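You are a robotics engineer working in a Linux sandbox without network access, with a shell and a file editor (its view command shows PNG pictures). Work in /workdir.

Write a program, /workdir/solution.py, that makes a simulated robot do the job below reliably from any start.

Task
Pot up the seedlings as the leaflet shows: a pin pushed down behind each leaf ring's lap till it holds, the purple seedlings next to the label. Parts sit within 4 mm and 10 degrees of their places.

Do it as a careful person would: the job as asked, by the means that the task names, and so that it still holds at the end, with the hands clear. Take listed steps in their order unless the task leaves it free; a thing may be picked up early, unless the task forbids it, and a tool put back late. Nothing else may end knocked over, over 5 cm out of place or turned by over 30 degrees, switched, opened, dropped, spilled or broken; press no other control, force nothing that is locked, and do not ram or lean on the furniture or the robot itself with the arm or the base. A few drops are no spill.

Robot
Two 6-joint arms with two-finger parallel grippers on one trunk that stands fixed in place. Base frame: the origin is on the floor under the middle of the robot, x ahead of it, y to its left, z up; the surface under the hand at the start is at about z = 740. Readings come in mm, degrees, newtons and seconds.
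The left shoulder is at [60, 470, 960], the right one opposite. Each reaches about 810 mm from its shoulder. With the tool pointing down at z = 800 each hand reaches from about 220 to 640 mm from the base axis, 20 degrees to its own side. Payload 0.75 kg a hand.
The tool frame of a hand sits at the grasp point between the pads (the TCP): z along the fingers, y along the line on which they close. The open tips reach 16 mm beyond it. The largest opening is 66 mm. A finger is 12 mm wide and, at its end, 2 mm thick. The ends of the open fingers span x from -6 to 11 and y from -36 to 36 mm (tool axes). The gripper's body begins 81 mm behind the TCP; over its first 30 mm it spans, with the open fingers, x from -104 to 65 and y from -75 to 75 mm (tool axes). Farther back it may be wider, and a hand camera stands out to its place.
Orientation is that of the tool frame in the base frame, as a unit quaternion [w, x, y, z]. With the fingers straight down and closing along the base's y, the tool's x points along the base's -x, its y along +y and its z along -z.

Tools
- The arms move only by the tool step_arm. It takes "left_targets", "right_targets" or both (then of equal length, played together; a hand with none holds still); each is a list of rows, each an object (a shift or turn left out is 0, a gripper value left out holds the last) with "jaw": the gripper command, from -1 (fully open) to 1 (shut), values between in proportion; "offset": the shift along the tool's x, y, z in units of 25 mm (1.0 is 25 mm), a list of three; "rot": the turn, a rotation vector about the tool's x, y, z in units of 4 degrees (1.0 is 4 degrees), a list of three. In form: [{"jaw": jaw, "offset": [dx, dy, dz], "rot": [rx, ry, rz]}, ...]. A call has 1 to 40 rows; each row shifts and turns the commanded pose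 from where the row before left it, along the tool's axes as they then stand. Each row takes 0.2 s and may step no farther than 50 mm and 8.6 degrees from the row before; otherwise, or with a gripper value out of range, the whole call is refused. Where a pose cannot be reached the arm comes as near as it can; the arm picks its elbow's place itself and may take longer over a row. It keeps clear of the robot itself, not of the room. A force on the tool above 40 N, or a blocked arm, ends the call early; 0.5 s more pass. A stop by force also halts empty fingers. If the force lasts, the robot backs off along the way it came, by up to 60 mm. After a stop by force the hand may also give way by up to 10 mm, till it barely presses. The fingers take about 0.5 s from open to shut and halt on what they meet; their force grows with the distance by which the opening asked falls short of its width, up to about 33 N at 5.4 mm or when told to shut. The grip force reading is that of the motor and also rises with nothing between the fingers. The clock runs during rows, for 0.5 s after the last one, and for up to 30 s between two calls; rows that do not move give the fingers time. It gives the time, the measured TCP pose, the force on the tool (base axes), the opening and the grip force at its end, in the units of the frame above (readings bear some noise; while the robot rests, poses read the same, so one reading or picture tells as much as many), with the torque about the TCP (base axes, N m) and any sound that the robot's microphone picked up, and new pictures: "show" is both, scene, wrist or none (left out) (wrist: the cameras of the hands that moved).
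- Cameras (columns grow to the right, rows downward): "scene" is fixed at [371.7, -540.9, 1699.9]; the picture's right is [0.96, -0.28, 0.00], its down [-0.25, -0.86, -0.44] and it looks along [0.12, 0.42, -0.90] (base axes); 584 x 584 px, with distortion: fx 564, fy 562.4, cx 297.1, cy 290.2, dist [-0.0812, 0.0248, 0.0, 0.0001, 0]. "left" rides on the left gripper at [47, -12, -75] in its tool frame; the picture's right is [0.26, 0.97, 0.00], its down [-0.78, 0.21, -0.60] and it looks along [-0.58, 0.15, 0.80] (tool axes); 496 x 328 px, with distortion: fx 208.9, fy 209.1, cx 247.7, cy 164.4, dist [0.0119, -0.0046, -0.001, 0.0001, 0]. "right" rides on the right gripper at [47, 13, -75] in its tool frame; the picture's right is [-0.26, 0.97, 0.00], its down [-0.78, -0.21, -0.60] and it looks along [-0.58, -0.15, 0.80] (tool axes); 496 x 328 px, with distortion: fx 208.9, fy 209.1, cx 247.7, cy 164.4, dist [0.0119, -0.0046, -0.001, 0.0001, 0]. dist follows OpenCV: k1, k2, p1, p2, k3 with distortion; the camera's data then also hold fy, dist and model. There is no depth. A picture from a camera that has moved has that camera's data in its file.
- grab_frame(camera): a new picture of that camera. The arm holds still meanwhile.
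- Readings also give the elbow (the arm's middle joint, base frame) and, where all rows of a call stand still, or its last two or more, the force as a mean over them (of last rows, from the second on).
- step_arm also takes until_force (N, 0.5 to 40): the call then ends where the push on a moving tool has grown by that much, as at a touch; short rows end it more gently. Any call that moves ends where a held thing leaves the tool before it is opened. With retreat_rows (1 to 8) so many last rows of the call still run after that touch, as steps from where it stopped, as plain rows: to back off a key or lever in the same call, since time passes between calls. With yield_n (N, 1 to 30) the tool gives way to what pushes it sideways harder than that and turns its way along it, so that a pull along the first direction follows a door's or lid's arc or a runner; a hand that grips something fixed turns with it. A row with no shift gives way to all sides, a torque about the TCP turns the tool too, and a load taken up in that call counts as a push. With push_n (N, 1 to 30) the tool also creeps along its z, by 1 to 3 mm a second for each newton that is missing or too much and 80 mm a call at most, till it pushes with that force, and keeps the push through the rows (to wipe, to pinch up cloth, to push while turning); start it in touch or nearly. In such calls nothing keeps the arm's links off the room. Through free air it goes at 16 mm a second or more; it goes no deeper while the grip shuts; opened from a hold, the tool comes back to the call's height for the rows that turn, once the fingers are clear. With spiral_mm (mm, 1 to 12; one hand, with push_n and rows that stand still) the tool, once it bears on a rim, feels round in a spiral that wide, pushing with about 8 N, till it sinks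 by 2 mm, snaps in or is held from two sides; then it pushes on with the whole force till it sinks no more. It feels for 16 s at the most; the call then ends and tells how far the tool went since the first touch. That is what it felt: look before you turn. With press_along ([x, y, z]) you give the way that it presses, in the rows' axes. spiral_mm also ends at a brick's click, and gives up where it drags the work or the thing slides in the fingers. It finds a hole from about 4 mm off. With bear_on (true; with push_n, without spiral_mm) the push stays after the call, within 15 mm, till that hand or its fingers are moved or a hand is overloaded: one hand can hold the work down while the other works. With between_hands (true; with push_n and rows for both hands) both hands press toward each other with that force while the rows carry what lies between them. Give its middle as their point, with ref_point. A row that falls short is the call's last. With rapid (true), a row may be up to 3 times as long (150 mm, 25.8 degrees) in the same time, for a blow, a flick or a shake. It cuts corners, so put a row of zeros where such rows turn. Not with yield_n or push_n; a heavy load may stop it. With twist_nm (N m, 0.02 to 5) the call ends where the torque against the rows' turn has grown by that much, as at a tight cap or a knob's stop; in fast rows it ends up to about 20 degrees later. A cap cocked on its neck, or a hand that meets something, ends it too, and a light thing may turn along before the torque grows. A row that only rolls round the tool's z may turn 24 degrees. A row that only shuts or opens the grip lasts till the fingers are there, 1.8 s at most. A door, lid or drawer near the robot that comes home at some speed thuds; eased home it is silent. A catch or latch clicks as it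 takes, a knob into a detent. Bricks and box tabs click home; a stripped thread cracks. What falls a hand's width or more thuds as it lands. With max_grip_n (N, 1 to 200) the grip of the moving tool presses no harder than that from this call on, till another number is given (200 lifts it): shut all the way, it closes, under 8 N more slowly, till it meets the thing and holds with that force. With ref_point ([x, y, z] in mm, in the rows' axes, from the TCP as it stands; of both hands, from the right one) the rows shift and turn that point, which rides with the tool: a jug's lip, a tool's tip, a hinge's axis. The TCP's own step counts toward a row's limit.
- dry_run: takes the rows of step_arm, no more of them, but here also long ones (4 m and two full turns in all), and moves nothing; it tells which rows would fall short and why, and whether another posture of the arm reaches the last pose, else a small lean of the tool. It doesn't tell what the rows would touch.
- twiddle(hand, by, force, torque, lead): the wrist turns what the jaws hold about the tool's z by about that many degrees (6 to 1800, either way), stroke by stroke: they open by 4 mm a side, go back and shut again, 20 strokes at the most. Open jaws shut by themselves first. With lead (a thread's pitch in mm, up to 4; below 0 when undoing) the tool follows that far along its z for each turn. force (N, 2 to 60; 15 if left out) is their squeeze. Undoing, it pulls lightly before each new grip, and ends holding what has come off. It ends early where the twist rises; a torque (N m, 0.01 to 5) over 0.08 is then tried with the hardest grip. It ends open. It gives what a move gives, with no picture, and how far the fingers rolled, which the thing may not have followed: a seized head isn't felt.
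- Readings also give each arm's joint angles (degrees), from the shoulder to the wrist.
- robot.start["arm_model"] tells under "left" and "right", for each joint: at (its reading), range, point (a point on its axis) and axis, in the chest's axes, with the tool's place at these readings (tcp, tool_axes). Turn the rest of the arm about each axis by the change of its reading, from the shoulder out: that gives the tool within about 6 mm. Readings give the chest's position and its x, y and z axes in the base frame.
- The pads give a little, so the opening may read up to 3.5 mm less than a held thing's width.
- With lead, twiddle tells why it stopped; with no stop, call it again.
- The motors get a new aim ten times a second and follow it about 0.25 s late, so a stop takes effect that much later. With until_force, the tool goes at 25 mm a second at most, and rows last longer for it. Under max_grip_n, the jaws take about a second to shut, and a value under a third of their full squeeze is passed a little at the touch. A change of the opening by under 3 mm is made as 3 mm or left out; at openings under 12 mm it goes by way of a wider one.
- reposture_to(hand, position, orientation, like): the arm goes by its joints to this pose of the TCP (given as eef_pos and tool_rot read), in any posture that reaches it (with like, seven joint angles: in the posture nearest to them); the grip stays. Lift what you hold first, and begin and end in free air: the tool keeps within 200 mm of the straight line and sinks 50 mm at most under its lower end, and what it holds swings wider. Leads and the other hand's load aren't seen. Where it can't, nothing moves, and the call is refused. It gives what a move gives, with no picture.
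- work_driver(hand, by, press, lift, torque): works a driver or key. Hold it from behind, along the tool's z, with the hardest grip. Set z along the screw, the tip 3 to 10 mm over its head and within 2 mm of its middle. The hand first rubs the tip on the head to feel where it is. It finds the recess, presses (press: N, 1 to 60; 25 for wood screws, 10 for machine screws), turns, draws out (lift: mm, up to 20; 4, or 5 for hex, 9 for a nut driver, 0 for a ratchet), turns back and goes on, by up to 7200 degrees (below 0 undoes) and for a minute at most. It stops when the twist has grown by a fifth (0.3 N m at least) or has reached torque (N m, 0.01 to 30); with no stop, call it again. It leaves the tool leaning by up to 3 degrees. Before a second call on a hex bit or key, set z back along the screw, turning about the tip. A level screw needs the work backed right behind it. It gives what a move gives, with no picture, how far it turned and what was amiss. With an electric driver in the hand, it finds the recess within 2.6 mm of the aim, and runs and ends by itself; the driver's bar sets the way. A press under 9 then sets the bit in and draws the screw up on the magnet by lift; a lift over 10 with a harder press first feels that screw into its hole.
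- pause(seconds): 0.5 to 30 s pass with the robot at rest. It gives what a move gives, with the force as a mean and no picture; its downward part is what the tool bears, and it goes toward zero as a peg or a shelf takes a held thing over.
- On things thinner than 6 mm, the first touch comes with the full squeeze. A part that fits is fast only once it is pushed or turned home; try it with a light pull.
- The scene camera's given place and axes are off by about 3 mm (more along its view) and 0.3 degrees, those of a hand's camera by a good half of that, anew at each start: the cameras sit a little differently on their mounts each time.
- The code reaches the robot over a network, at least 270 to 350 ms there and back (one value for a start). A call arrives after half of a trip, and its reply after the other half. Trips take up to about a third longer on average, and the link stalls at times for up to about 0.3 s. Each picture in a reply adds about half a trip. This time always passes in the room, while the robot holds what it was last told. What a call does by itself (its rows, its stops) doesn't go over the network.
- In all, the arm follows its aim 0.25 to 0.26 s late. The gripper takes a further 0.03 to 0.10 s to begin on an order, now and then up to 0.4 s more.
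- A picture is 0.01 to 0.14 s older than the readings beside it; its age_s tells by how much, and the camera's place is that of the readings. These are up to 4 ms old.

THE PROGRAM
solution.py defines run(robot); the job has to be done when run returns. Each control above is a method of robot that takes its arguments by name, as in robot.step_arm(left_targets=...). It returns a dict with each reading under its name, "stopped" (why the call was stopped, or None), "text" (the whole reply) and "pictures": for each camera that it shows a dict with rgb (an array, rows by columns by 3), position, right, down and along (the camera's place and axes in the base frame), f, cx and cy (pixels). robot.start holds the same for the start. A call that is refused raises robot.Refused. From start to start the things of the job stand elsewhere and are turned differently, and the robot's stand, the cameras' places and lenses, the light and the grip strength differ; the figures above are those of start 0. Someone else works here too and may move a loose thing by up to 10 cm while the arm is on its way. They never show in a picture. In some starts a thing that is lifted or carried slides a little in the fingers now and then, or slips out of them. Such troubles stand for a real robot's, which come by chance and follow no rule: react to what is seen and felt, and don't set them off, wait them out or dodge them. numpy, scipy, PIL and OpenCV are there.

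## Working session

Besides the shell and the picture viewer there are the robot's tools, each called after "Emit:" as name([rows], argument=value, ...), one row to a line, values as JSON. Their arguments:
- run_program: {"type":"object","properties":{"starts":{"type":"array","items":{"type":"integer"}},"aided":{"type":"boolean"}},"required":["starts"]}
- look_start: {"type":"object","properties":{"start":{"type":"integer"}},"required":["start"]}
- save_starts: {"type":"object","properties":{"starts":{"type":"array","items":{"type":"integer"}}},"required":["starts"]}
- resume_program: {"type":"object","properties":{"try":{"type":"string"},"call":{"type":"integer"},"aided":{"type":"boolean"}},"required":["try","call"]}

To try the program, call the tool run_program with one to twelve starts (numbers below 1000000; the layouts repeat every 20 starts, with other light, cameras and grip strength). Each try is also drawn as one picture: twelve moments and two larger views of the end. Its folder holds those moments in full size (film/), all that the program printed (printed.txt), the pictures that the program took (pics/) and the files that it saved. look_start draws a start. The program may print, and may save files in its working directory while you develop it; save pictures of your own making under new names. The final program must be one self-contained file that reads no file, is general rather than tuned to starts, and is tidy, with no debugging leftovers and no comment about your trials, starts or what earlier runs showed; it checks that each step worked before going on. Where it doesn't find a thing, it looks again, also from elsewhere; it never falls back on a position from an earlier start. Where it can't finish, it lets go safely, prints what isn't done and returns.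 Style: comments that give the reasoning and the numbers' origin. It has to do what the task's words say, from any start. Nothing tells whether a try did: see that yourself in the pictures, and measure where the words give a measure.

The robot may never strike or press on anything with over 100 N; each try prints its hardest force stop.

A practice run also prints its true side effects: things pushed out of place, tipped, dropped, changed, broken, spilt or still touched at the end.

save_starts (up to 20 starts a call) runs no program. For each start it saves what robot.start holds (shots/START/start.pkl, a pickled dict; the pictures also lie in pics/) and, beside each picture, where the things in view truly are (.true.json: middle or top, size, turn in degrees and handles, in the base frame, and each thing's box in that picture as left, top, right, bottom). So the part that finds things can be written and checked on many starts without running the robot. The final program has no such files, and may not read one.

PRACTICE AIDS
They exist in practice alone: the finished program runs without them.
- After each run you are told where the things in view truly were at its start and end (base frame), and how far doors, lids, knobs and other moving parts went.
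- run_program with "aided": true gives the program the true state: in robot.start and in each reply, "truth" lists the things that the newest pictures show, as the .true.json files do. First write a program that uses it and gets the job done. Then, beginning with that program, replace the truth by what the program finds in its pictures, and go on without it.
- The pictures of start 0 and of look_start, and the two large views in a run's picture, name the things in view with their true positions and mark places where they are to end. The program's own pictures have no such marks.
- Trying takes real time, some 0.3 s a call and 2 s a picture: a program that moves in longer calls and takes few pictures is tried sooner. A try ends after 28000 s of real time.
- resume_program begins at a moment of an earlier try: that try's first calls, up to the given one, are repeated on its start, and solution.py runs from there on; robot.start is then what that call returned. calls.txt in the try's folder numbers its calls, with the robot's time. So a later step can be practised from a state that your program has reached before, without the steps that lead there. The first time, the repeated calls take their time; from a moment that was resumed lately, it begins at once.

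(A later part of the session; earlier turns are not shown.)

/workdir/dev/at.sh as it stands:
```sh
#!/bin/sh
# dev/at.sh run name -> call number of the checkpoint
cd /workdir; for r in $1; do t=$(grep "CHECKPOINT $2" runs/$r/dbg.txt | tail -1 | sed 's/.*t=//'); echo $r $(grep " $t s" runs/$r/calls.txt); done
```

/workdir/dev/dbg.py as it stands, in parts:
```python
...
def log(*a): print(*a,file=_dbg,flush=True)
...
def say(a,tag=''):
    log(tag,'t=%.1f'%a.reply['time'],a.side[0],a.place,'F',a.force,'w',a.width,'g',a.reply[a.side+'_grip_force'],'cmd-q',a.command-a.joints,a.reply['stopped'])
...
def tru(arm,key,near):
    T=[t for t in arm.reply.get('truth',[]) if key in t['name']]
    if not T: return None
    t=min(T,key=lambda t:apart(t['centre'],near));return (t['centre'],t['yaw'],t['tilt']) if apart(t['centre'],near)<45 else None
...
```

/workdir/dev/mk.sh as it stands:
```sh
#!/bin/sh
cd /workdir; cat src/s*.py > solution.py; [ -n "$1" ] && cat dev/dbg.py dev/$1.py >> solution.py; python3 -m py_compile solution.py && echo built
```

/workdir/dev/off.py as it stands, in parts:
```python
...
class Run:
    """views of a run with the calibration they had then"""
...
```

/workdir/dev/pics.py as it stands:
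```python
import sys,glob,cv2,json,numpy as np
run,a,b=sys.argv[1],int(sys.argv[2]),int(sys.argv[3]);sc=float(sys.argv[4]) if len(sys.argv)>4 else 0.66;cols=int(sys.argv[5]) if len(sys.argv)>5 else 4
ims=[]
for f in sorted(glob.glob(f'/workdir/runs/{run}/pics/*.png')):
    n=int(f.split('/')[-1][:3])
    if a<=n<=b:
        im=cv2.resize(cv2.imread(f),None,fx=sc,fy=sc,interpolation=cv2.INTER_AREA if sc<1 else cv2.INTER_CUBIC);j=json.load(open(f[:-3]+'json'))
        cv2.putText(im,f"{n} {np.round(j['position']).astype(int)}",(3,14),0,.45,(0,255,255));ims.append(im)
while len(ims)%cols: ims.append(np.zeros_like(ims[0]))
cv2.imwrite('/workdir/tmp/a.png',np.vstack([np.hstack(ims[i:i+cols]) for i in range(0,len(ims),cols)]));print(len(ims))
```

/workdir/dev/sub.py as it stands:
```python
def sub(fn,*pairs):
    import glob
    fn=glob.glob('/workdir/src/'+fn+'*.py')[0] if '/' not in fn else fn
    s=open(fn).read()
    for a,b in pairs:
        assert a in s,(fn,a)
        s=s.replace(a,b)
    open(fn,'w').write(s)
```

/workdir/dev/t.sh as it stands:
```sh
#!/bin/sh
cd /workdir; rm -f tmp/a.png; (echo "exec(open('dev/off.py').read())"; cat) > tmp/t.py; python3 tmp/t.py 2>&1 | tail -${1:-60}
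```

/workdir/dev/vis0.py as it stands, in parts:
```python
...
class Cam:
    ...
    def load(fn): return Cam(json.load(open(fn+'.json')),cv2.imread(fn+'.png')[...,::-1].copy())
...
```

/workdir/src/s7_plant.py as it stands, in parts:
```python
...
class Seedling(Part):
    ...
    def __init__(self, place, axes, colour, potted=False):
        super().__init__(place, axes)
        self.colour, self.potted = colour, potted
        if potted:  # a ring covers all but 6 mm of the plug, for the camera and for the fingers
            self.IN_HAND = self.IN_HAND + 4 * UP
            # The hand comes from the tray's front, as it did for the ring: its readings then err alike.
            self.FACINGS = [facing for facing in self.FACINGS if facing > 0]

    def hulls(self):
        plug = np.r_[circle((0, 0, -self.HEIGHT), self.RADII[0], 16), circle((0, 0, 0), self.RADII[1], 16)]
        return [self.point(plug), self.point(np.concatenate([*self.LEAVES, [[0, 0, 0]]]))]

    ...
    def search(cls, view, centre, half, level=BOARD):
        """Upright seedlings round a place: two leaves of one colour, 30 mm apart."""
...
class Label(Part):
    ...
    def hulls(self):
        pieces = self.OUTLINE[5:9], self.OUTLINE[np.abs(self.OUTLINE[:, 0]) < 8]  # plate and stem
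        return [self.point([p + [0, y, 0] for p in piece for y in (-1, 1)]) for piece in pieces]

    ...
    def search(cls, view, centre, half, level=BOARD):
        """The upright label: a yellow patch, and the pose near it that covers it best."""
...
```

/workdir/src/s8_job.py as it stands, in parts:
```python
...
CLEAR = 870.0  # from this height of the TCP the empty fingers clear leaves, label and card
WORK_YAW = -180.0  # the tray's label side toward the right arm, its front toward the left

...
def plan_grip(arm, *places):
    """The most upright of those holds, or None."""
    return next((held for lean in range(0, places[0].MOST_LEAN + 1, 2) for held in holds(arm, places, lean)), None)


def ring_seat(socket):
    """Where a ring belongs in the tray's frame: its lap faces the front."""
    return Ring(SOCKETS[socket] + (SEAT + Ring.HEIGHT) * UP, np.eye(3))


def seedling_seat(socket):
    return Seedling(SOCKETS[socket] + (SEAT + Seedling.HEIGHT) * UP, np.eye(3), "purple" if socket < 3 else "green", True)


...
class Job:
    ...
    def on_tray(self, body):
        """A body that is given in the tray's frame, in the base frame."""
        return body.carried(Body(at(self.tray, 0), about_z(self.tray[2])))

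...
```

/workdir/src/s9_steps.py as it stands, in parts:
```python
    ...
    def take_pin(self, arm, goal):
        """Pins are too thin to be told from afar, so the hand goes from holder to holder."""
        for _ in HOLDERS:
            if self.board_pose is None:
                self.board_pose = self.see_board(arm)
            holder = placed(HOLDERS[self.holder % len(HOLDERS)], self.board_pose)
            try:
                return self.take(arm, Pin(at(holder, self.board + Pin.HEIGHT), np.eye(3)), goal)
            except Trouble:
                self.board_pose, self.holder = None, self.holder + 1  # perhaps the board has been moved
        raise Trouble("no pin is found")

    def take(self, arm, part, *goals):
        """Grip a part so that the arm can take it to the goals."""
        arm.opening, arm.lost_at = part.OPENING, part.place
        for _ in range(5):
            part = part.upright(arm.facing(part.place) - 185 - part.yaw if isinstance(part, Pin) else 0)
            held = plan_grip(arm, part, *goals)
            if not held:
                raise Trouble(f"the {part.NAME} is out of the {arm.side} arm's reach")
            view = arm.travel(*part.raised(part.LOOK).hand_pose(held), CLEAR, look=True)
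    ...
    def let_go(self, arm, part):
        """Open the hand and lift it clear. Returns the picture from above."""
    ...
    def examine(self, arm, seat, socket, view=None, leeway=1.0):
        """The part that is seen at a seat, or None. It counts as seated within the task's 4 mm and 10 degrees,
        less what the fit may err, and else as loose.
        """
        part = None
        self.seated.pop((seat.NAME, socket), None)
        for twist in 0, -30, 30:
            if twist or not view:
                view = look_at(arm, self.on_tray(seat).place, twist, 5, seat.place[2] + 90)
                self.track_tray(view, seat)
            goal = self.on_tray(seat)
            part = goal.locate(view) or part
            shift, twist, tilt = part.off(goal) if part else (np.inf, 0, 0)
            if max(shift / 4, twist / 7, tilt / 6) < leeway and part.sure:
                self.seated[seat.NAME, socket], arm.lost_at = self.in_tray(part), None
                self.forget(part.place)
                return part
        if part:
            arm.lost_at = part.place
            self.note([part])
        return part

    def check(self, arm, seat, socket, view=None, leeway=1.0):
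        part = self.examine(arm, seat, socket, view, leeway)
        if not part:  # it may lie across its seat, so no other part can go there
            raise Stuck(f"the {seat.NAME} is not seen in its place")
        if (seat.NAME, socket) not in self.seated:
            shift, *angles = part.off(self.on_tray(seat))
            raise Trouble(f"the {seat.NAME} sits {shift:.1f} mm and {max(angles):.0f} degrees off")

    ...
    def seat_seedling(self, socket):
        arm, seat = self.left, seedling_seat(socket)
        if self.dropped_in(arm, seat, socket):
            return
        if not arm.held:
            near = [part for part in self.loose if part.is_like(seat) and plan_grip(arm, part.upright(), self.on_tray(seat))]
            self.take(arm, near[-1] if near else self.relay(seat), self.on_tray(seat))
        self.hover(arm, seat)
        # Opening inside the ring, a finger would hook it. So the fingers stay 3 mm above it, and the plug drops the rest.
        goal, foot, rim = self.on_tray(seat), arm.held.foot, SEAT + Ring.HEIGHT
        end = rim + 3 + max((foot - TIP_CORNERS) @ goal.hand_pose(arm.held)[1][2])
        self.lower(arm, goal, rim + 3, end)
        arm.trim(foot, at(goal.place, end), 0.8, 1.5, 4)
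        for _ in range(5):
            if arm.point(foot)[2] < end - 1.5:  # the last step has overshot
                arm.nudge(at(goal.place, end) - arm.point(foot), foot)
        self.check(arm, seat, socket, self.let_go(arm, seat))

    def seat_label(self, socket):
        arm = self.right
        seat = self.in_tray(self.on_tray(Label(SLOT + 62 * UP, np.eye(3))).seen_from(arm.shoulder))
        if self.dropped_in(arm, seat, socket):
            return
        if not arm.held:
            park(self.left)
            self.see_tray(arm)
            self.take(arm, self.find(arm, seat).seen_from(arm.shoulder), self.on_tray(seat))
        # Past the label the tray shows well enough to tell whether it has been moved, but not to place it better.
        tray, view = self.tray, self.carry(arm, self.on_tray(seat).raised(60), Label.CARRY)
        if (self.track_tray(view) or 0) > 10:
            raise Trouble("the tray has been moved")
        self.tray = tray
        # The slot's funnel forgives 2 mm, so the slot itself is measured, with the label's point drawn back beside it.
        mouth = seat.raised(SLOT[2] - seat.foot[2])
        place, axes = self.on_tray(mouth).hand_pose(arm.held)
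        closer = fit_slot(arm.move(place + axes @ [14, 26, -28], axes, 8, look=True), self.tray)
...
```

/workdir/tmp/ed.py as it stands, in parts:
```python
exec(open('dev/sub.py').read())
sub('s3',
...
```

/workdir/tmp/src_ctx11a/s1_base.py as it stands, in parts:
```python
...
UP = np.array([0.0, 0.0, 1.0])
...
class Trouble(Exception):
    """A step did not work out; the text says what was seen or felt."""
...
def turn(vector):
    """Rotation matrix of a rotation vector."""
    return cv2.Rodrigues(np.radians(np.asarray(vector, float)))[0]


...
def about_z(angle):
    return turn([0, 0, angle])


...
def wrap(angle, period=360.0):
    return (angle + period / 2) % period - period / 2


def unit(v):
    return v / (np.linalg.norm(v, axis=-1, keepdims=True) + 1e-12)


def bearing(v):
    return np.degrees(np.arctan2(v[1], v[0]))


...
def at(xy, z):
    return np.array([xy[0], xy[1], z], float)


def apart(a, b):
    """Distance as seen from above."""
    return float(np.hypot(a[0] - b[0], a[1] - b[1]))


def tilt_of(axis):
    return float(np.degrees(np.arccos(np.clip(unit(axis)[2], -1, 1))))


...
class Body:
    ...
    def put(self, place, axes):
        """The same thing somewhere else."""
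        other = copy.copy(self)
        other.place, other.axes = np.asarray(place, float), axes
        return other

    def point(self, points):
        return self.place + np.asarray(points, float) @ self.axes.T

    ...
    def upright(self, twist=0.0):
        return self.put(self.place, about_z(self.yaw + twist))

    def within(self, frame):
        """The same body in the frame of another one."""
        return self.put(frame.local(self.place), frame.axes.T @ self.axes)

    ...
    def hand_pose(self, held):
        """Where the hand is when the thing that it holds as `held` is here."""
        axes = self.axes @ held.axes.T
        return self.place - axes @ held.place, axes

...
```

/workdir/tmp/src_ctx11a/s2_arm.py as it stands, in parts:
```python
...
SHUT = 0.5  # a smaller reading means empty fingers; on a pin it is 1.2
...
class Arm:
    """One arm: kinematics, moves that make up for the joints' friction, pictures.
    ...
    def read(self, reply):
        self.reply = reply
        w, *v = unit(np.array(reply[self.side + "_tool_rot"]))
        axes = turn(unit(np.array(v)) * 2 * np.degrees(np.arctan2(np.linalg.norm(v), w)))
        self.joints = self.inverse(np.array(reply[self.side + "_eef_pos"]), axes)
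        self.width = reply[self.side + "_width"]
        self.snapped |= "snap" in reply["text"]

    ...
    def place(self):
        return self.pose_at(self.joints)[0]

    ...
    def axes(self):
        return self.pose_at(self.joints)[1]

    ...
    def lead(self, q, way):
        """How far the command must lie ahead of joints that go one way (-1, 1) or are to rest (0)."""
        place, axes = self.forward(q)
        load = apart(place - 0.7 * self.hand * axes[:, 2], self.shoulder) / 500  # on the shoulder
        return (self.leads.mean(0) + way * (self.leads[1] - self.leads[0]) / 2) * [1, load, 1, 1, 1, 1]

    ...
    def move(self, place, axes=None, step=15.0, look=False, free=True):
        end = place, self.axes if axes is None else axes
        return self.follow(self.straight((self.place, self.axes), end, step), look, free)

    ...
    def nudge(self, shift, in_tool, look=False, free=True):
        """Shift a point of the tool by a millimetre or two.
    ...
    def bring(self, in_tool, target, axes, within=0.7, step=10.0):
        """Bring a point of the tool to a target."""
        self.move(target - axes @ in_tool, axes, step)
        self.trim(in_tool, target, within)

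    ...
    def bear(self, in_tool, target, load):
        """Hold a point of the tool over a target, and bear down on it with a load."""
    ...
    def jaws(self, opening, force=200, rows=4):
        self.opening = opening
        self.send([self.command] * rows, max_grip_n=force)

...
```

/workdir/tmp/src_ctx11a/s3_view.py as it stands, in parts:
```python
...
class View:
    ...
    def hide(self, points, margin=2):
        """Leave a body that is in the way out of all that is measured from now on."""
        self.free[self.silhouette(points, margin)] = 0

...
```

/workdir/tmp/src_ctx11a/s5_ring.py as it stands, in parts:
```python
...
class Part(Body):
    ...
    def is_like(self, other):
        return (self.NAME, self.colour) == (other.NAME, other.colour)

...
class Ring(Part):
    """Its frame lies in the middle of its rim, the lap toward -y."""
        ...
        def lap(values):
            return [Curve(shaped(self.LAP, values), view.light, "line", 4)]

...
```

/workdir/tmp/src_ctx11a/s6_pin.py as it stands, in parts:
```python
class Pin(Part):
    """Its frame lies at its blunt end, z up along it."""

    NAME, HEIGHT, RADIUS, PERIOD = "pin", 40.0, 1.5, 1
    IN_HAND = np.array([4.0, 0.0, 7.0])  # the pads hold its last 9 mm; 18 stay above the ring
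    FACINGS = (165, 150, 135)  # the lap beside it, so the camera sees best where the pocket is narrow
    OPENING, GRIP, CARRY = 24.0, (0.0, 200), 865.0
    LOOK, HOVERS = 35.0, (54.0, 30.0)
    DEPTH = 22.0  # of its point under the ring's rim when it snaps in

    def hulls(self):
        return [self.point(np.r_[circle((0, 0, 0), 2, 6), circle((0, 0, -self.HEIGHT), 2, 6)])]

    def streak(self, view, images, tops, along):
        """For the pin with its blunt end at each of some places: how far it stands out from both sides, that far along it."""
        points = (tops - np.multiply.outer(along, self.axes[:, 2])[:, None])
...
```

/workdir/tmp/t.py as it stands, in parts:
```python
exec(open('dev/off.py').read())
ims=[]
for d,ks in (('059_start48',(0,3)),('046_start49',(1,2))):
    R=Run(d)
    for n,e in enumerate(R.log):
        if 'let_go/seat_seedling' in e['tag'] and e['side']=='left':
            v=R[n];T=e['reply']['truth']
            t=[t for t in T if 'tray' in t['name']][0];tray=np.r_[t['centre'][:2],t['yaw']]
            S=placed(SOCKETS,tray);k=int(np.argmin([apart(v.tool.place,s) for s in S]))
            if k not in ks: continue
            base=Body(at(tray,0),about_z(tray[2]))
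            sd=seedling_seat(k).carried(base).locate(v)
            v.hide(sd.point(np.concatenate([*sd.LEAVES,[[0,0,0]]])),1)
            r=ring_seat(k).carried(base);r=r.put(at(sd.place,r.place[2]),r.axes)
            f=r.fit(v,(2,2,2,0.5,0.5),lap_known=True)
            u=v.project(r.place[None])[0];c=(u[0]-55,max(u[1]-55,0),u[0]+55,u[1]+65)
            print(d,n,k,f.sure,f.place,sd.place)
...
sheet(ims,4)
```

View /workdir/tmp/a.png

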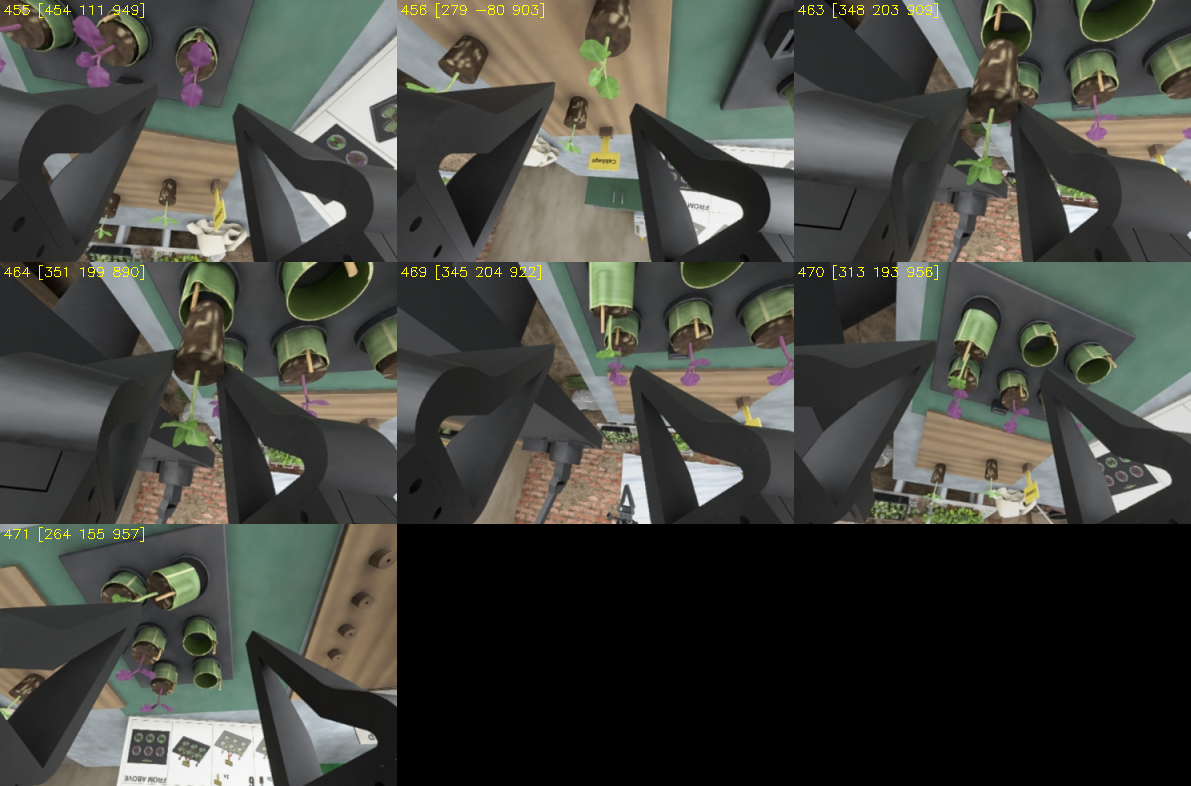

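```bash
cd /workdir && grep -h -A12 "^relay_place" runs/0{46,53,59}_*/dbg.txt >/dev/null; for f in runs/0{46,53,59}_*/dbg.txt; do grep "^take ('seedling\|^## seedling\|^check ('seedling" $f | grep -B1 "^check" | grep -o "lean [0-9]*"; done | sort | uniq -c | sort -k3 -n | awk '{printf "%s:%s ",$3,$1}'; echo; grep -h "^take ('pin" runs/0{46,53,59}_*/dbg.txt | grep -o "lean [0-9]*" | sort | uniq -c | sort -k3 -n | awk '{printf "%s:%s ",$3,$1}'; echo; grep -c "STOP" runs/059_*/dbg.txt | tr '\n' ' '; for f in runs/0{46,53,59}_*/dbg.txt; do grep -A1 "^take ('pin" $f | grep STOP | sed "s|^|$f|" | cut -c1-200; done
cat > dev/e25.py <<'E'
def run(robot):
    r=robot.start
    log(r['text'][:900]); log([t for t in r['truth'] if 'pin' in t['name'] or 'board' in t['name']])
    a=Arm(type('R',(),{'start':pickle.load(open('/workdir/shots/3/start.pkl','rb'))}),'left');a.robot=robot;a.read(r)
    a.command=a.joints+a.lead(a.joints,0);a.opening=0
    say(a,'gripped');log('lean',tilt_of(-a.axes[:,2]),a.joints)
    p=a.place.copy()
    up=(a.axes.T@UP/25)
    for i in range(14):
        a.read(robot.step_arm(left_targets=[{'jaw':1,'offset':(up*4).tolist()}],show='wrist'))
        log(a.place-p,a.force,a.reply['left_torque'],a.width,[(t['centre'],t['tilt']) for t in a.reply['truth'] if ('pin' in t['name'] and t['centre'][1]>170) or ('board' in t['name'] and t['centre'][1]>0)])
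E
dev/mk.sh e25
```

```text
0:89 1:24 2:1 3:2 4:16 6:9 7:1 8:1 10:2 14:3 16:1 18:1 
0:112 1:13 2:6 3:2 4:6 6:2 10:2 12:1 13:1 14:4 17:1 
runs/059_start44/dbg.txt:8 runs/059_start48/dbg.txt:8 runs/059_start50/dbg.txt:7 runs/059_start54/dbg.txt:7 runs/059_start59/dbg.txt:6 runs/059_start60/dbg.txt:7 runs/059_start61/dbg.txt:7 runs/059_start62/dbg.txt:6 built
```

Emit:
resume_program(try="062_start63", call=285, aided=true)

```text
start 63: the program ran to its end; ended at 705 s after 14 calls; force stops 0; side effects: none; picture: runs/063_start63/film.png
truly, at the start (base frame, mm): black potting tray middle [438.0, 24.0, 757.0], turned -89.0 degrees; rolled leaf ring middle [322.0, 385.0, 765.0], turned -80.0 degrees; green plug seedling middle [345.0, -215.0, 789.0], turned -90.0 degrees; rolled leaf ring middle [316.0, 309.0, 765.0], turned -135.0 degrees; green plug seedling middle [460.0, -295.0, 789.0], turned -90.0 degrees; rolled leaf ring middle [406.0, 376.0, 765.0], turned -35.0 degrees; green plug seedling middle [345.0, -375.0, 789.0], turned -90.0 degrees; rolled leaf ring middle [398.0, 300.0, 765.0], turned -90.0 degrees; purple plug seedling middle [460.0, -215.0, 789.0], turned -90.0 degrees; purple plug seedling middle [351.0, -280.0, 789.0], turned 151.0 degrees; rolled leaf ring middle [481.0, 291.0, 765.0], turned -60.0 degrees; purple plug seedling middle [460.0, -375.0, 789.0], turned -90.0 degrees; yellow row label middle [551.0, -275.0, 789.0], turned -90.0 degrees; palm rib pin middle [311.0, 230.0, 768.0], turned 175.0 degrees; palm rib pin middle [355.0, 226.0, 768.0], turned 175.0 degrees; palm rib pin middle [399.0, 223.0, 768.0], turned 175.0 degrees
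truly, at the end (base frame, mm): black potting tray middle [378.0, 59.0, 757.0], turned -179.0 degrees; rolled leaf ring middle [448.0, 109.0, 771.0], turned 180.0 degrees; green plug seedling middle [345.0, -215.0, 789.0], turned -90.0 degrees; rolled leaf ring middle [377.0, 106.0, 771.0], turned 179.0 degrees; rolled leaf ring middle [379.0, 36.0, 771.0], turned 178.0 degrees; green plug seedling middle [345.0, -375.0, 789.0], turned -90.0 degrees; rolled leaf ring middle [309.0, 36.0, 771.0], turned 180.0 degrees; rolled leaf ring middle [308.0, 107.0, 771.0], turned -179.0 degrees; purple plug seedling middle [351.0, -280.0, 789.0], turned 151.0 degrees; rolled leaf ring middle [447.0, 37.0, 771.0], turned 175.0 degrees; purple plug seedling middle [460.0, -375.0, 789.0], turned -90.0 degrees; yellow row label middle [551.0, -275.0, 789.0], turned -90.0 degrees; palm rib pin middle [539.0, 205.0, 771.0], turned 167.0 degrees; parts board middle [445.0, 300.0, 786.0], turned -96.0 degrees; leaflet middle [750.0, -26.0, 873.0], turned -82.0 degrees; parts board middle [430.0, -295.0, 754.0], turned -90.0 degrees
```

```bash
cd /workdir && cut -c1-330 runs/063_start63/dbg.txt
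```

```text
time: 688.2
left_eef_pos: [536.4, 211.6, 801.0]
left_tool_rot: [-0.005, 0.406, 0.914, -0.013]
left_force: [-0.7, -1.1, -0.2]
left_mean force: [-1.4, 0.6, -0.01]
left_torque: [-0.18, -0.03, -0.02]
left_width: 2.2
left_grip_force: 27.8
left_joint angles: [27.9, 48.9, 0.0, 62.9, 1.6, 68.7, -20.6]
left_elbow: [293.8, 346.0, 1112.0]
right_eef_pos: [308.9, -484.4, 974.5]
right_tool_rot: [0.022, -0.017, 0.999, -0.035]
right_force: [1.7, 0.2, 1.1]
right_mean force: [0.98, 0.5, 0.65]
right_torque: [-0.03, 0.03, -0.07]
right_width: 66.0
right_grip_force: 0.0
right_joint angles: [-0.1, -20.0, 0.0, 127.2, -4.3, 70.3, -0.7]
right_elbow: [13.1, -470.2, 1262.1]
left joints allow a turn about the tool's z of: [150.0, -190.0]
chest position: [0.0, -0.0, 960.0]
chest axes: [[1.0, 0.0, 0.0], [0.0, 1.0, 0.0], [0.0, 0.0, 1.0]]
[{'name': 'palm rib pin', 'centre': [309.0, 54.0, 786.0], 'size': [3.0, 3.0, 40.0], 'yaw': -135.0, 'tilt': 0, 'foot_top_z': [766.0, 806.0]}, {'name': 'palm rib pin', 'centre': [379.0, 54.0, 787.0], 'size': [3.0, 3.0, 40.0], 'yaw': -140.0, 'tilt': 2, 'foot_top_z': [767.0, 807.0]}, {'name': 'palm rib pin', 'centre': [449.0, 55.0, 
gripped t=688.2 l [536.4 211.6 801. ] F [-0.7 -1.1 -0.2] w 2.2 g 27.8 cmd-q [-0.02 -1.19 -0.6   0.   -0.05 -0.1 ] None
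lean 1.5957874518368902 [-27.94  60.11  51.8   -1.64  68.57  20.57]
[-0.7  0.2  0.8] [ 1.8 -1.1 -3.5] [-0.18, -0.2, 0.0] 2.1 [([536.0, 208.0, 769.0], 1), ([442.0, 302.0, 786.0], 0)]
[-1.2  0.9  0.8] [ 6.8 -3.  -3.4] [-0.22, -0.15, -0.01] 2.0 [([537.0, 208.0, 770.0], 0), ([443.0, 302.0, 786.0], 0)]
 STOP left stopped in row 1 (left hand): the held thing left the tool; the commanded pose is now the  [534.4 212.7 802.1] 0.0 19.7
[-2.   1.1  1.1] [-3.7  3.1 -0.5] [-0.08, -0.11, 0.0] 0.0 [([445.0, 300.0, 786.0], 0)]
[-3.5  1.9  1.4] [-5.1  2.9 -0.2] [-0.08, -0.07, 0.0] 0.0 [([445.0, 300.0, 786.0], 0)]
[-5.2  2.8  1.6] [-1.8  2.2 -3.6] [-0.09, -0.12, 0.04] 0.0 [([445.0, 300.0, 786.0], 0)]
[-5.4  2.9  2.4] [-0.2  0.6 -3.8] [-0.1, -0.07, 0.01] 0.0 [([445.0, 300.0, 786.0], 0)]
[-6.1  3.4  4.1] [ 2.7 -1.2 -5.5] [-0.09, -0.06, -0.03] 0.0 [([445.0, 300.0, 786.0], 0)]
[-6.1  3.4  9.1] [ 0.7 -0.7 -4.7] [-0.07, -0.08, -0.01] 0.0 [([445.0, 300.0, 786.0], 0)]
[-6.3  3.2 12.8] [ 1.4 -0.5 -5.7] [-0.11, -0.05, -0.06] 0.0 [([445.0, 300.0, 786.0], 0)]
[-5.6  3.1 16.7] [ 4.3 -2.  -4.6] [-0.05, -0.05, -0.01] 0.0 [([445.0, 300.0, 786.0], 0)]
[-5.6  3.  20.5] [ 1.8 -1.1 -5.9] [-0.08, -0.07, -0.03] 0.0 [([445.0, 300.0, 786.0], 0)]
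[-5.7  3.  24.8] [ 2.4  0.2 -4.7] [-0.1, -0.1, -0.1] 0.0 [([445.0, 300.0, 786.0], 0)]
[-5.7  3.2 28.6] [ 1.4 -0.5 -4.5] [-0.1, -0.08, -0.03] 0.0 [([445.0, 300.0, 786.0], 0)]
[-5.   2.7 32.2] [ 0.8 -0.2 -5.5] [-0.05, -0.07, -0.05] 0.0 [([539.0, 205.0, 771.0], 0), ([445.0, 300.0, 786.0], 0)]
```

```bash
cd /workdir && ls runs/063_start63/pics | grep png | head -5 | tr '\n' ' '; python3 - <<'E'
import cv2,glob,numpy as np
F=sorted(glob.glob('runs/063_start63/pics/*left.png'))
G=sorted(glob.glob('runs/062_start63/pics/*left.png'))
pick=[f for f in G if f.split('/')[-1][:3] in('324','336','338','342','343')]
i=G.index(pick[0]);print([g[-12:-9] for g in G[i-6:i]])
L=[G[i-5],G[i-4],pick[0],F[0],F[1],F[2]]+pick[1:]
ims=[]
for f in L:
    im=cv2.resize(cv2.imread(f)[60:170,200:310],None,fx=2.4,fy=2.4,interpolation=cv2.INTER_CUBIC);cv2.putText(im,f[5:8]+f[-13:-9],(3,14),0,.5,(0,255,255));ims.append(im)
cv2.imwrite('tmp/a.png',np.vstack([np.hstack(ims[:5]),np.hstack(ims[5:])]))
E
grep -h "^take ('pin" runs/0{46,53,59}_*/dbg.txt | sed 's/.*w., //' | sort | uniq -c | awk '{printf "%s:%s ",$2,$1}'
```

```text
330_left.png 331_left.png 332_left.png 333_left.png 334_left.png ['293', '295', '299', '300', '314', '323']
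1.0):2 1.1):30 1.2):30 1.3):30 1.4):35 1.5):20 1.6):3 
```

View /workdir/tmp/a.png

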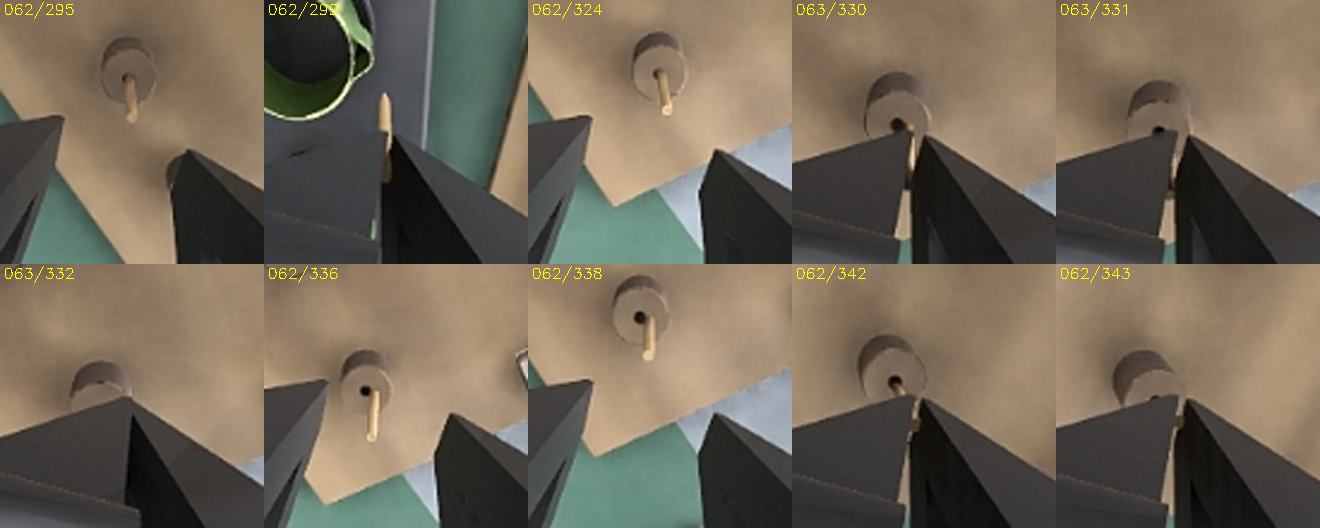

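```bash
cd /workdir && dev/t.sh 40 <<'E'
import re
S=[]
for d in sorted(glob.glob('runs/059_*')+glob.glob('runs/053_*')+glob.glob('runs/046_*')):
    L=pickle.load(open(d+'/log.pkl','rb'))['log'];n=None;row=[]
    for l in open(d+'/dbg.txt'):
        m=re.match(r'  view (\d+)',l)
        if m: n=int(m.group(1))
        if l.startswith("take ('pin"):
            m=re.search(r"'true', \(\[(.*?)\], (.*?), (\d+)",l)
            if not m: continue
            after=np.array(eval(m.group(1)));r=L[n]['reply']
            before=min((t for t in r['truth'] if 'pin' in t['name']),key=lambda t:apart(t['centre'],after))
            w,*v=unit(np.array(r['left_tool_rot']));ax=turn(unit(np.array(v))*2*np.degrees(np.arctan2(np.linalg.norm(v),w)))
            s=ax.T@(after-before['centre']);S.append([*s,int(m.group(3))]);row.append('%.1f/%s'%(s[1],m.group(3)))
    print(d[5:],*row)
S=np.array(S);print(S.mean(0),S.std(0))
E
```

```text
046_start40 1.4/3 0.0/3 -0.8/2 0.8/3 0.8/2 0.7/1
046_start43 1.3/3 1.4/1 0.6/0 0.8/1 0.6/3 0.0/5
046_start46 0.0/2 0.8/3 -0.6/2 1.4/2 0.0/2 0.9/3
046_start49 0.7/1 0.7/1 0.6/0 0.8/2 -0.8/1 0.8/1
046_start51 0.0/2 0.0/2 0.0/2 0.0/2 0.0/3 0.1/2
046_start52 0.0/2 1.4/3 0.6/3 1.4/2 0.8/2 0.8/2
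046_start53 0.0/4 -0.5/2 0.0/2 1.4/3 0.7/1 1.4/1
046_start56 0.0/3 1.4/3 1.4/0 0.7/2 1.4/2 0.7/0
053_start41 0.0/3 0.8/2 0.0/2 0.0/2 0.0/2 0.0/2
053_start42 1.4/3 0.8/4 0.0/2 0.7/2 0.0/3 0.0/2
053_start44
053_start45 1.4/3 0.7/3 0.0/2 0.0/2 -0.6/2 0.8/3
053_start47 0.0/2 -0.6/3 0.0/2 0.0/2 1.4/3 0.9/2
053_start48
053_start50 0.0/3 0.5/2
053_start54
053_start55 0.9/3 0.5/2 0.0/2 0.6/2 0.0/2 0.7/2
053_start57 0.0/3 0.6/3
053_start58 0.7/3 1.5/2 0.8/3 0.8/2 0.0/1 0.5/3
053_start66 0.8/2 0.8/3 0.0/2 0.8/2 0.5/1 0.0/3
059_start44 0.0/3 1.3/2 0.7/2 0.7/2 1.4/2 0.7/1
059_start48 1.4/3 0.6/2 1.0/2 1.4/2 1.4/2 0.7/3
059_start50 0.0/3 0.4/3
059_start54 1.4/2 0.0/2 0.0/3 -0.7/3 0.0/2 0.7/2
059_start59 0.5/3 0.0/2 0.0/2 0.8/2 0.7/2 0.0/2
059_start60 0.0/3 0.8/2 0.4/2 0.8/1 0.0/1 2.1/1
059_start61 0.5/3 0.8/2 -0.6/2 -0.8/2 0.0/3 0.0/3
059_start62 0.6/3 0.0/2 -0.7/2 0.7/2 0.0/2 0.6/3
[ 0.09  0.48 -0.08  2.2 ] [0.54 0.59 0.69 0.79]
```

```bash
cd /workdir && cat > dev/e25.py <<'E'
def run(robot):
    r=robot.start
    a=Arm(type('R',(),{'start':pickle.load(open('/workdir/shots/3/start.pkl','rb'))}),'left');a.robot=robot;a.read(r)
    p=a.place.copy();log(p)
    def step(jaw,up=0,n=1,**k):
        a.read(robot.step_arm(left_targets=[{'jaw':jaw,'offset':(a.axes.T@UP/25*up).tolist()}]*n,show='wrist',**k))
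        log(a.place-p,a.force,a.width,a.reply['left_grip_force'],[(t['centre'],t['tilt']) for t in a.reply['truth'] if ('pin' in t['name'] and t['centre'][1]>170) or ('board' in t['name'] and t['centre'][1]>0)])
    step(1-48/66)
    step(1,n=9,max_grip_n=4)
    step(1,n=4,max_grip_n=200)
    step(1,10,5)
E
dev/mk.sh e25
```

```text
built
```

Emit:
resume_program(try="062_start63", call=284, aided=true)

```text
start 63: the program ran to its end; ended at 695 s after 4 calls; force stops 0; side effects: pot pin is still touched; picture: runs/064_start63/film.png
truly, at the start (base frame, mm): black potting tray middle [438.0, 24.0, 757.0], turned -89.0 degrees; rolled leaf ring middle [322.0, 385.0, 765.0], turned -80.0 degrees; green plug seedling middle [345.0, -215.0, 789.0], turned -90.0 degrees; rolled leaf ring middle [316.0, 309.0, 765.0], turned -135.0 degrees; green plug seedling middle [460.0, -295.0, 789.0], turned -90.0 degrees; rolled leaf ring middle [406.0, 376.0, 765.0], turned -35.0 degrees; green plug seedling middle [345.0, -375.0, 789.0], turned -90.0 degrees; rolled leaf ring middle [398.0, 300.0, 765.0], turned -90.0 degrees; purple plug seedling middle [460.0, -215.0, 789.0], turned -90.0 degrees; purple plug seedling middle [351.0, -280.0, 789.0], turned 151.0 degrees; rolled leaf ring middle [481.0, 291.0, 765.0], turned -60.0 degrees; purple plug seedling middle [460.0, -375.0, 789.0], turned -90.0 degrees; yellow row label middle [551.0, -275.0, 789.0], turned -90.0 degrees; palm rib pin middle [311.0, 230.0, 768.0], turned 175.0 degrees; palm rib pin middle [355.0, 226.0, 768.0], turned 175.0 degrees; palm rib pin middle [399.0, 223.0, 768.0], turned 175.0 degrees
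truly, at the end (base frame, mm): black potting tray middle [378.0, 59.0, 757.0], turned -179.0 degrees; rolled leaf ring middle [448.0, 109.0, 771.0], turned 180.0 degrees; green plug seedling middle [345.0, -215.0, 789.0], turned -90.0 degrees; rolled leaf ring middle [377.0, 106.0, 771.0], turned 179.0 degrees; rolled leaf ring middle [379.0, 36.0, 771.0], turned 178.0 degrees; green plug seedling middle [345.0, -375.0, 789.0], turned -90.0 degrees; rolled leaf ring middle [309.0, 36.0, 771.0], turned 180.0 degrees; rolled leaf ring middle [308.0, 107.0, 771.0], turned -179.0 degrees; purple plug seedling middle [351.0, -280.0, 789.0], turned 151.0 degrees; rolled leaf ring middle [447.0, 37.0, 771.0], turned 175.0 degrees; purple plug seedling middle [460.0, -375.0, 789.0], turned -90.0 degrees; yellow row label middle [551.0, -275.0, 789.0], turned -90.0 degrees; palm rib pin middle [530.0, 214.0, 807.0], turned 171.0 degrees; parts board middle [436.0, 306.0, 786.0], turned -95.0 degrees; leaflet middle [750.0, -26.0, 873.0], turned -82.0 degrees; parts board middle [430.0, -295.0, 754.0], turned -90.0 degrees
```

```bash
cd /workdir && cut -c1-330 runs/064_start63/dbg.txt; python3 - <<'E'
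import cv2,glob,numpy as np
ims=[]
for f in sorted(glob.glob('runs/064_start63/pics/*left.png'))[-4:]:
    im=cv2.resize(cv2.imread(f)[60:170,200:310],None,fx=3,fy=3,interpolation=cv2.INTER_CUBIC);cv2.putText(im,f[5:8]+f[-13:-9],(3,14),0,.5,(0,255,255));ims.append(im)
cv2.imwrite('tmp/a.png',np.hstack(ims))
E
```

```text
[535.7 212.3 799.1]
[-0.1  0.1  0. ] [-4.1  1.1 -0.9] 24.4 0.1 [([531.0, 212.0, 768.0], 2), ([436.0, 306.0, 786.0], 0)]
[-0.8  0.   0.9] [-3.1  2.3 -0.2] 2.0 4.9 [([531.0, 213.0, 768.0], 1), ([436.0, 306.0, 786.0], 0)]
[-0.8  0.   0.9] [-3.8  0.7  0.1] 1.2 28.0 [([531.0, 213.0, 768.0], 1), ([436.0, 306.0, 786.0], 0)]
[-3.3  1.4 39.6] [ 1.5 -1.  -4.2] 1.4 28.0 [([530.0, 214.0, 807.0], 4), ([436.0, 306.0, 786.0], 0)]
```

View /workdir/tmp/a.png

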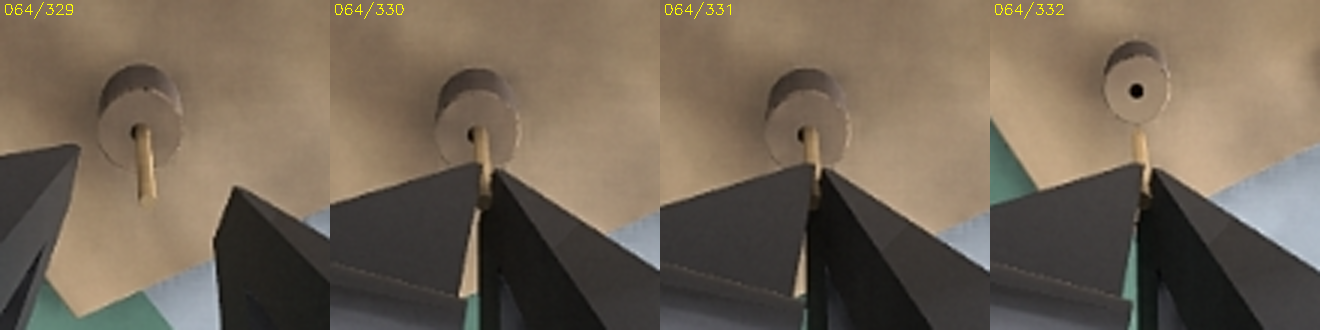

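```bash
cd /workdir && python3 - <<'E'
exec(open('dev/sub.py').read())
sub('s6',('''    OPENING, GRIP, CARRY = 24.0, (0.0, 200), 865.0
''','''    OPENING, GRIP, CARRY = 24.0, (0.0, 4), 865.0  # a light grip shuts slowly; struck by a finger, it would jam in its holder
'''))
sub('s9',('''                return self.take(arm, Pin(at(holder, self.board + Pin.HEIGHT), np.eye(3)), goal)
            except Trouble:
                self.board_pose, self.holder = None, self.holder + 1  # perhaps the board has been moved
        raise Trouble("no pin is found")
''','''                self.take(arm, Pin(at(holder, self.board + Pin.HEIGHT), np.eye(3)), goal)
                break
            except Trouble:
                self.board_pose, self.holder = None, self.holder + 1  # perhaps the board has been moved
        else:
            raise Trouble("no pin is found")
        arm.jaws(0)  # to be pushed home, it needs the hardest grip
        arm.move(arm.grip.place + 35 * UP, step=8, free=False)
        if arm.place[2] < arm.grip.place[2] + 26 and arm.width > SHUT:  # the board's weight makes the arm sag by 13 mm
            arm.move(arm.grip.place, step=8, free=False)
            self.let_go(arm, goal)
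            raise Trouble("the pin sticks in its holder")
'''),('''            near = [part for part in self.loose if part.is_like(seat) and plan_grip(arm, part.upright(), self.on_tray(seat))]
''','''            # From farther than 615 mm the hand would have to lean by over 15 degrees, which the ring doesn't bear.
            near = [part for part in self.loose if part.is_like(seat) and apart(part.place, arm.shoulder) < 615
                    and plan_grip(arm, part.upright(), self.on_tray(seat))]
'''))
E
sed -i 's/which the ring doesn.t bear\./and would meet the ring less exactly./' src/s9_steps.py; dev/mk.sh e20; python3 dev/pics.py 062_start68 0 0 >/dev/null 2>&1; python3 - <<'E'
import glob,json,numpy as np,cv2
ims=[]
for f in sorted(glob.glob('/workdir/runs/062_start68/pics/*left.json')):
    j=json.load(open(f));p=np.array([361,114,788.])-j['position'];z=p@j['along']
    u=int(j['cx']+j['f']*(p@j['right'])/z);v=int(j['cy']+j['f']*(p@j['down'])/z)
    if 0<z<165 and abs(u-250)<32 and 30<v<200 and int(f[-13:-10])>100:
        im=cv2.copyMakeBorder(cv2.imread(f[:-4]+'png'),60,60,60,60,0)[v+5:v+115,u+5:u+115]
        im=cv2.resize(im,None,fx=1.9,fy=1.9,interpolation=cv2.INTER_CUBIC);cv2.putText(im,f[-13:-10],(3,14),0,.5,(0,255,255));ims.append(im)
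while len(ims)%6: ims.append(ims[0]*0)
cv2.imwrite('/workdir/tmp/a.png',np.vstack([np.hstack(ims[i:i+6]) for i in range(0,len(ims),6)]))
E
```

```text
built
```

View /workdir/tmp/a.png

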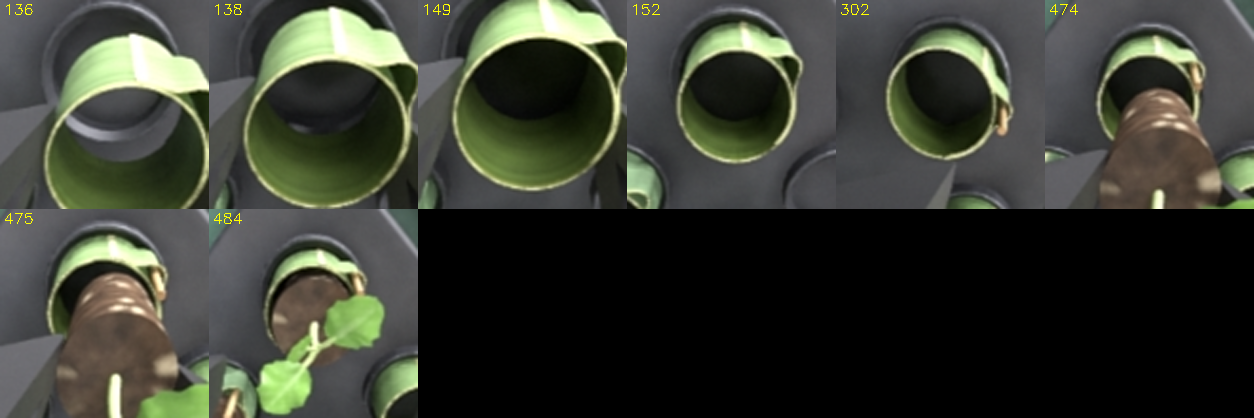

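```bash
cd /workdir && dev/t.sh 40 <<'E'
A=[]
for d in sorted(glob.glob('runs/059_*')+glob.glob('runs/053_*')+glob.glob('runs/046_*')):
    R=Run(d[5:]);L=R.log
    for n,e in enumerate(L):
        if 'let_go/seat_seedling' in e['tag'] and e['side']=='left':
            def st(m):
                T=L[m]['reply']['truth'];p=L[n]['reply']['left_eef_pos']
                f=lambda k:min([t for t in T if k in t['name']],key=lambda t:apart(t['centre'],p))
                return f('ring'),f('seedl'),f('tray')
            try: (r0,s0,t0),(r1,s1,t1)=st(n-1),st(n)
            except ValueError: continue
            if apart(r0['centre'],r1['centre'])>10: continue
            r=L[n]['reply'];w,*v=unit(np.array(r['left_tool_rot']));ax=turn(unit(np.array(v))*2*np.degrees(np.arctan2(np.linalg.norm(v),w)))
            fac=wrap(bearing(-ax[:,0])-t1['yaw'])
            A.append((round(fac/15)*15,tilt_of(-ax[:,2]),wrap(r1['yaw']-r0['yaw']),wrap(r1['yaw']-t1['yaw']),s0['tilt']))
A=np.array(A)
for f in np.unique(A[:,0]): a=A[A[:,0]==f];print(f,len(a),'mean %.1f sd %.1f'%(a[:,2].mean(),a[:,2].std()),sorted(a[np.abs(a[:,2])>2,2].astype(int).tolist()))
E
```

```text
-90.0 12 mean 0.2 sd 2.8 [-7, 3, 5]
90.0 123 mean 0.8 sd 1.8 [-5, -3, -3, 3, 3, 3, 3, 3, 3, 3, 3, 3, 4, 4, 4, 4, 4, 5, 5, 11]
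105.0 8 mean -0.6 sd 1.5 [-4]
120.0 7 mean 0.3 sd 2.0 [-3, 3]
```

```bash
cd /workdir && python3 - <<'E'
exec(open('dev/sub.py').read())
sub('s7',('''            # The hand comes from the tray's front, as it did for the ring: its readings then err alike.
''','''            # From the tray's front, the camera also sees the ring's lap.
'''))
sub('s9',('''                arm.nudge(at(goal.place, end) - arm.point(foot), foot)
        self.check(arm, seat, socket, self.let_go(arm, seat))
''','''                arm.nudge(at(goal.place, end) - arm.point(foot), foot)
        view = self.let_go(arm, seat)
        self.check(arm, seat, socket, view)
        self.turn_ring_back(arm, socket, view)

    def turn_ring_back(self, arm, socket, view):
        """A plug that drops in may turn its ring. That is undone only by half, as the plug may turn along."""
        view.hide(self.on_tray(self.seated["seedling", socket]).hulls()[1], 1)
        ring = self.on_tray(ring_seat(socket)).fit(view, (2, 2, 2, 0.5, 0.5), lap_known=True)
        twist = wrap(self.tray[2] - ring.yaw) if ring and ring.sure else 0
        if abs(twist) > MOST_TWIST:
            arm.opening = Ring.OPENING
            arm.move(ring.place + 20 * UP - arm.axes @ Ring.IN_HAND)
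            arm.bring(Ring.IN_HAND, ring.place, arm.axes)
            arm.jaws(*Ring.GRIP, rows=7)
            turned = ring.put(ring.place, about_z(twist / 2) @ ring.axes)
            arm.move(*turned.hand_pose(ring.within(arm.tool)), step=3.0, free=False)
            self.let_go(arm, ring)
            self.check(arm, seedling_seat(socket), socket)
'''),('''max(shift / 4, twist / 7, tilt / 6)''','''max(shift / 4, twist / MOST_TWIST, tilt / 6)'''),
('''        """The part that is seen at a seat, or None. It counts as seated within the task's 4 mm and 10 degrees,
        less what the fit may err, and else as loose.
        """
''','''        """The part that is seen at a seat, or None. It counts as seated within the task's limits, and else as loose."""
'''))
sub('s8',('''WORK_YAW = -180.0 ''','''MOST_TWIST = 7.0  # the task's 10 degrees, less what a fit may err
WORK_YAW = -180.0 '''))
E
cp dev/e20.py dev/e26.py; sed -i "1s/.*/UNTIL='seedling'/" dev/e26.py; cat >> dev/e26.py <<'E'
_trb=Job.turn_ring_back;_fit=Ring.fit
def _force(self,arm,socket,view):
    p=self.on_tray(ring_seat(socket)).place;t=lambda:(tru(arm,'ring',p),tru(arm,'seedl',p),tru(arm,'pin',p))
    log('TURN before',t())
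    def fit(s,*a,**k):
        r=_fit(s,*a,**k);log('TURN seen',r and (r.sure,round(r.yaw,1)));return r and r.put(r.place,about_z(10 if socket%2 else -10)@r.axes)
    Ring.fit=fit
    try: _trb(self,arm,socket,view)
    finally: Ring.fit=_fit;log('TURN after',t())
Job.turn_ring_back=_force
E
dev/mk.sh e26; dev/at.sh "059_start60" pin
```

```text
built
059_start60 327 757.3 s step_arm
```

Emit:
resume_program(try="059_start60", call=327, aided=true)

```text
start 60: the program ran to its end; ended at 1491 s after 243 calls; force stops 0; side effects: none; picture: runs/065_start60/film.png
truly, at the start (base frame, mm): black potting tray middle [503.0, -23.0, 757.0], turned -97.0 degrees; rolled leaf ring middle [374.0, 390.0, 765.0], turned -78.0 degrees; green plug seedling middle [385.0, -238.0, 789.0], turned -86.0 degrees; rolled leaf ring middle [370.0, 314.0, 765.0], turned -133.0 degrees; green plug seedling middle [505.0, -309.0, 789.0], turned -86.0 degrees; rolled leaf ring middle [458.0, 384.0, 765.0], turned -33.0 degrees; green plug seedling middle [397.0, -397.0, 789.0], turned -86.0 degrees; rolled leaf ring middle [452.0, 308.0, 765.0], turned -88.0 degrees; purple plug seedling middle [499.0, -229.0, 789.0], turned -86.0 degrees; rolled leaf ring middle [539.0, 382.0, 765.0], turned -113.0 degrees; purple plug seedling middle [391.0, -318.0, 789.0], turned -86.0 degrees; rolled leaf ring middle [535.0, 302.0, 765.0], turned -58.0 degrees; purple plug seedling middle [516.0, -405.0, 789.0], turned 121.0 degrees; yellow row label middle [594.0, -282.0, 789.0], turned -86.0 degrees; parts board middle [475.0, -311.0, 754.0], turned -86.0 degrees; seed cloth middle [676.0, -501.0, 764.0], its own corners [[577.0, -481.0, 754.0], [651.0, -509.0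, 741.0], [769.0, -518.0, 741.0], [669.0, -460.0, 778.0]], 14% lying open
truly, at the end (base frame, mm): black potting tray middle [429.0, 82.0, 757.0], turned -179.0 degrees; rolled leaf ring middle [499.0, 131.0, 771.0], turned 176.0 degrees; green plug seedling middle [499.0, 129.0, 795.0], turned -178.0 degrees; rolled leaf ring middle [428.0, 129.0, 771.0], turned -175.0 degrees; green plug seedling middle [358.0, 126.0, 795.0], turned 177.0 degrees; rolled leaf ring middle [429.0, 60.0, 771.0], turned 175.0 degrees; green plug seedling middle [428.0, 127.0, 795.0], turned -178.0 degrees; rolled leaf ring middle [361.0, 59.0, 771.0], turned -176.0 degrees; purple plug seedling middle [428.0, 58.0, 795.0], turned 178.0 degrees; rolled leaf ring middle [359.0, 128.0, 771.0], turned 174.0 degrees; purple plug seedling middle [500.0, 59.0, 795.0], turned -178.0 degrees; rolled leaf ring middle [500.0, 61.0, 771.0], turned -176.0 degrees; purple plug seedling middle [361.0, 56.0, 795.0], turned -175.0 degrees; yellow row label middle [594.0, -282.0, 789.0], turned -86.0 degrees; palm rib pin middle [359.0, 76.0, 786.0], turned -134.0 degrees; palm rib pin middle [498.0, 79.0, 786.0], turned -144.0 degrees
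```

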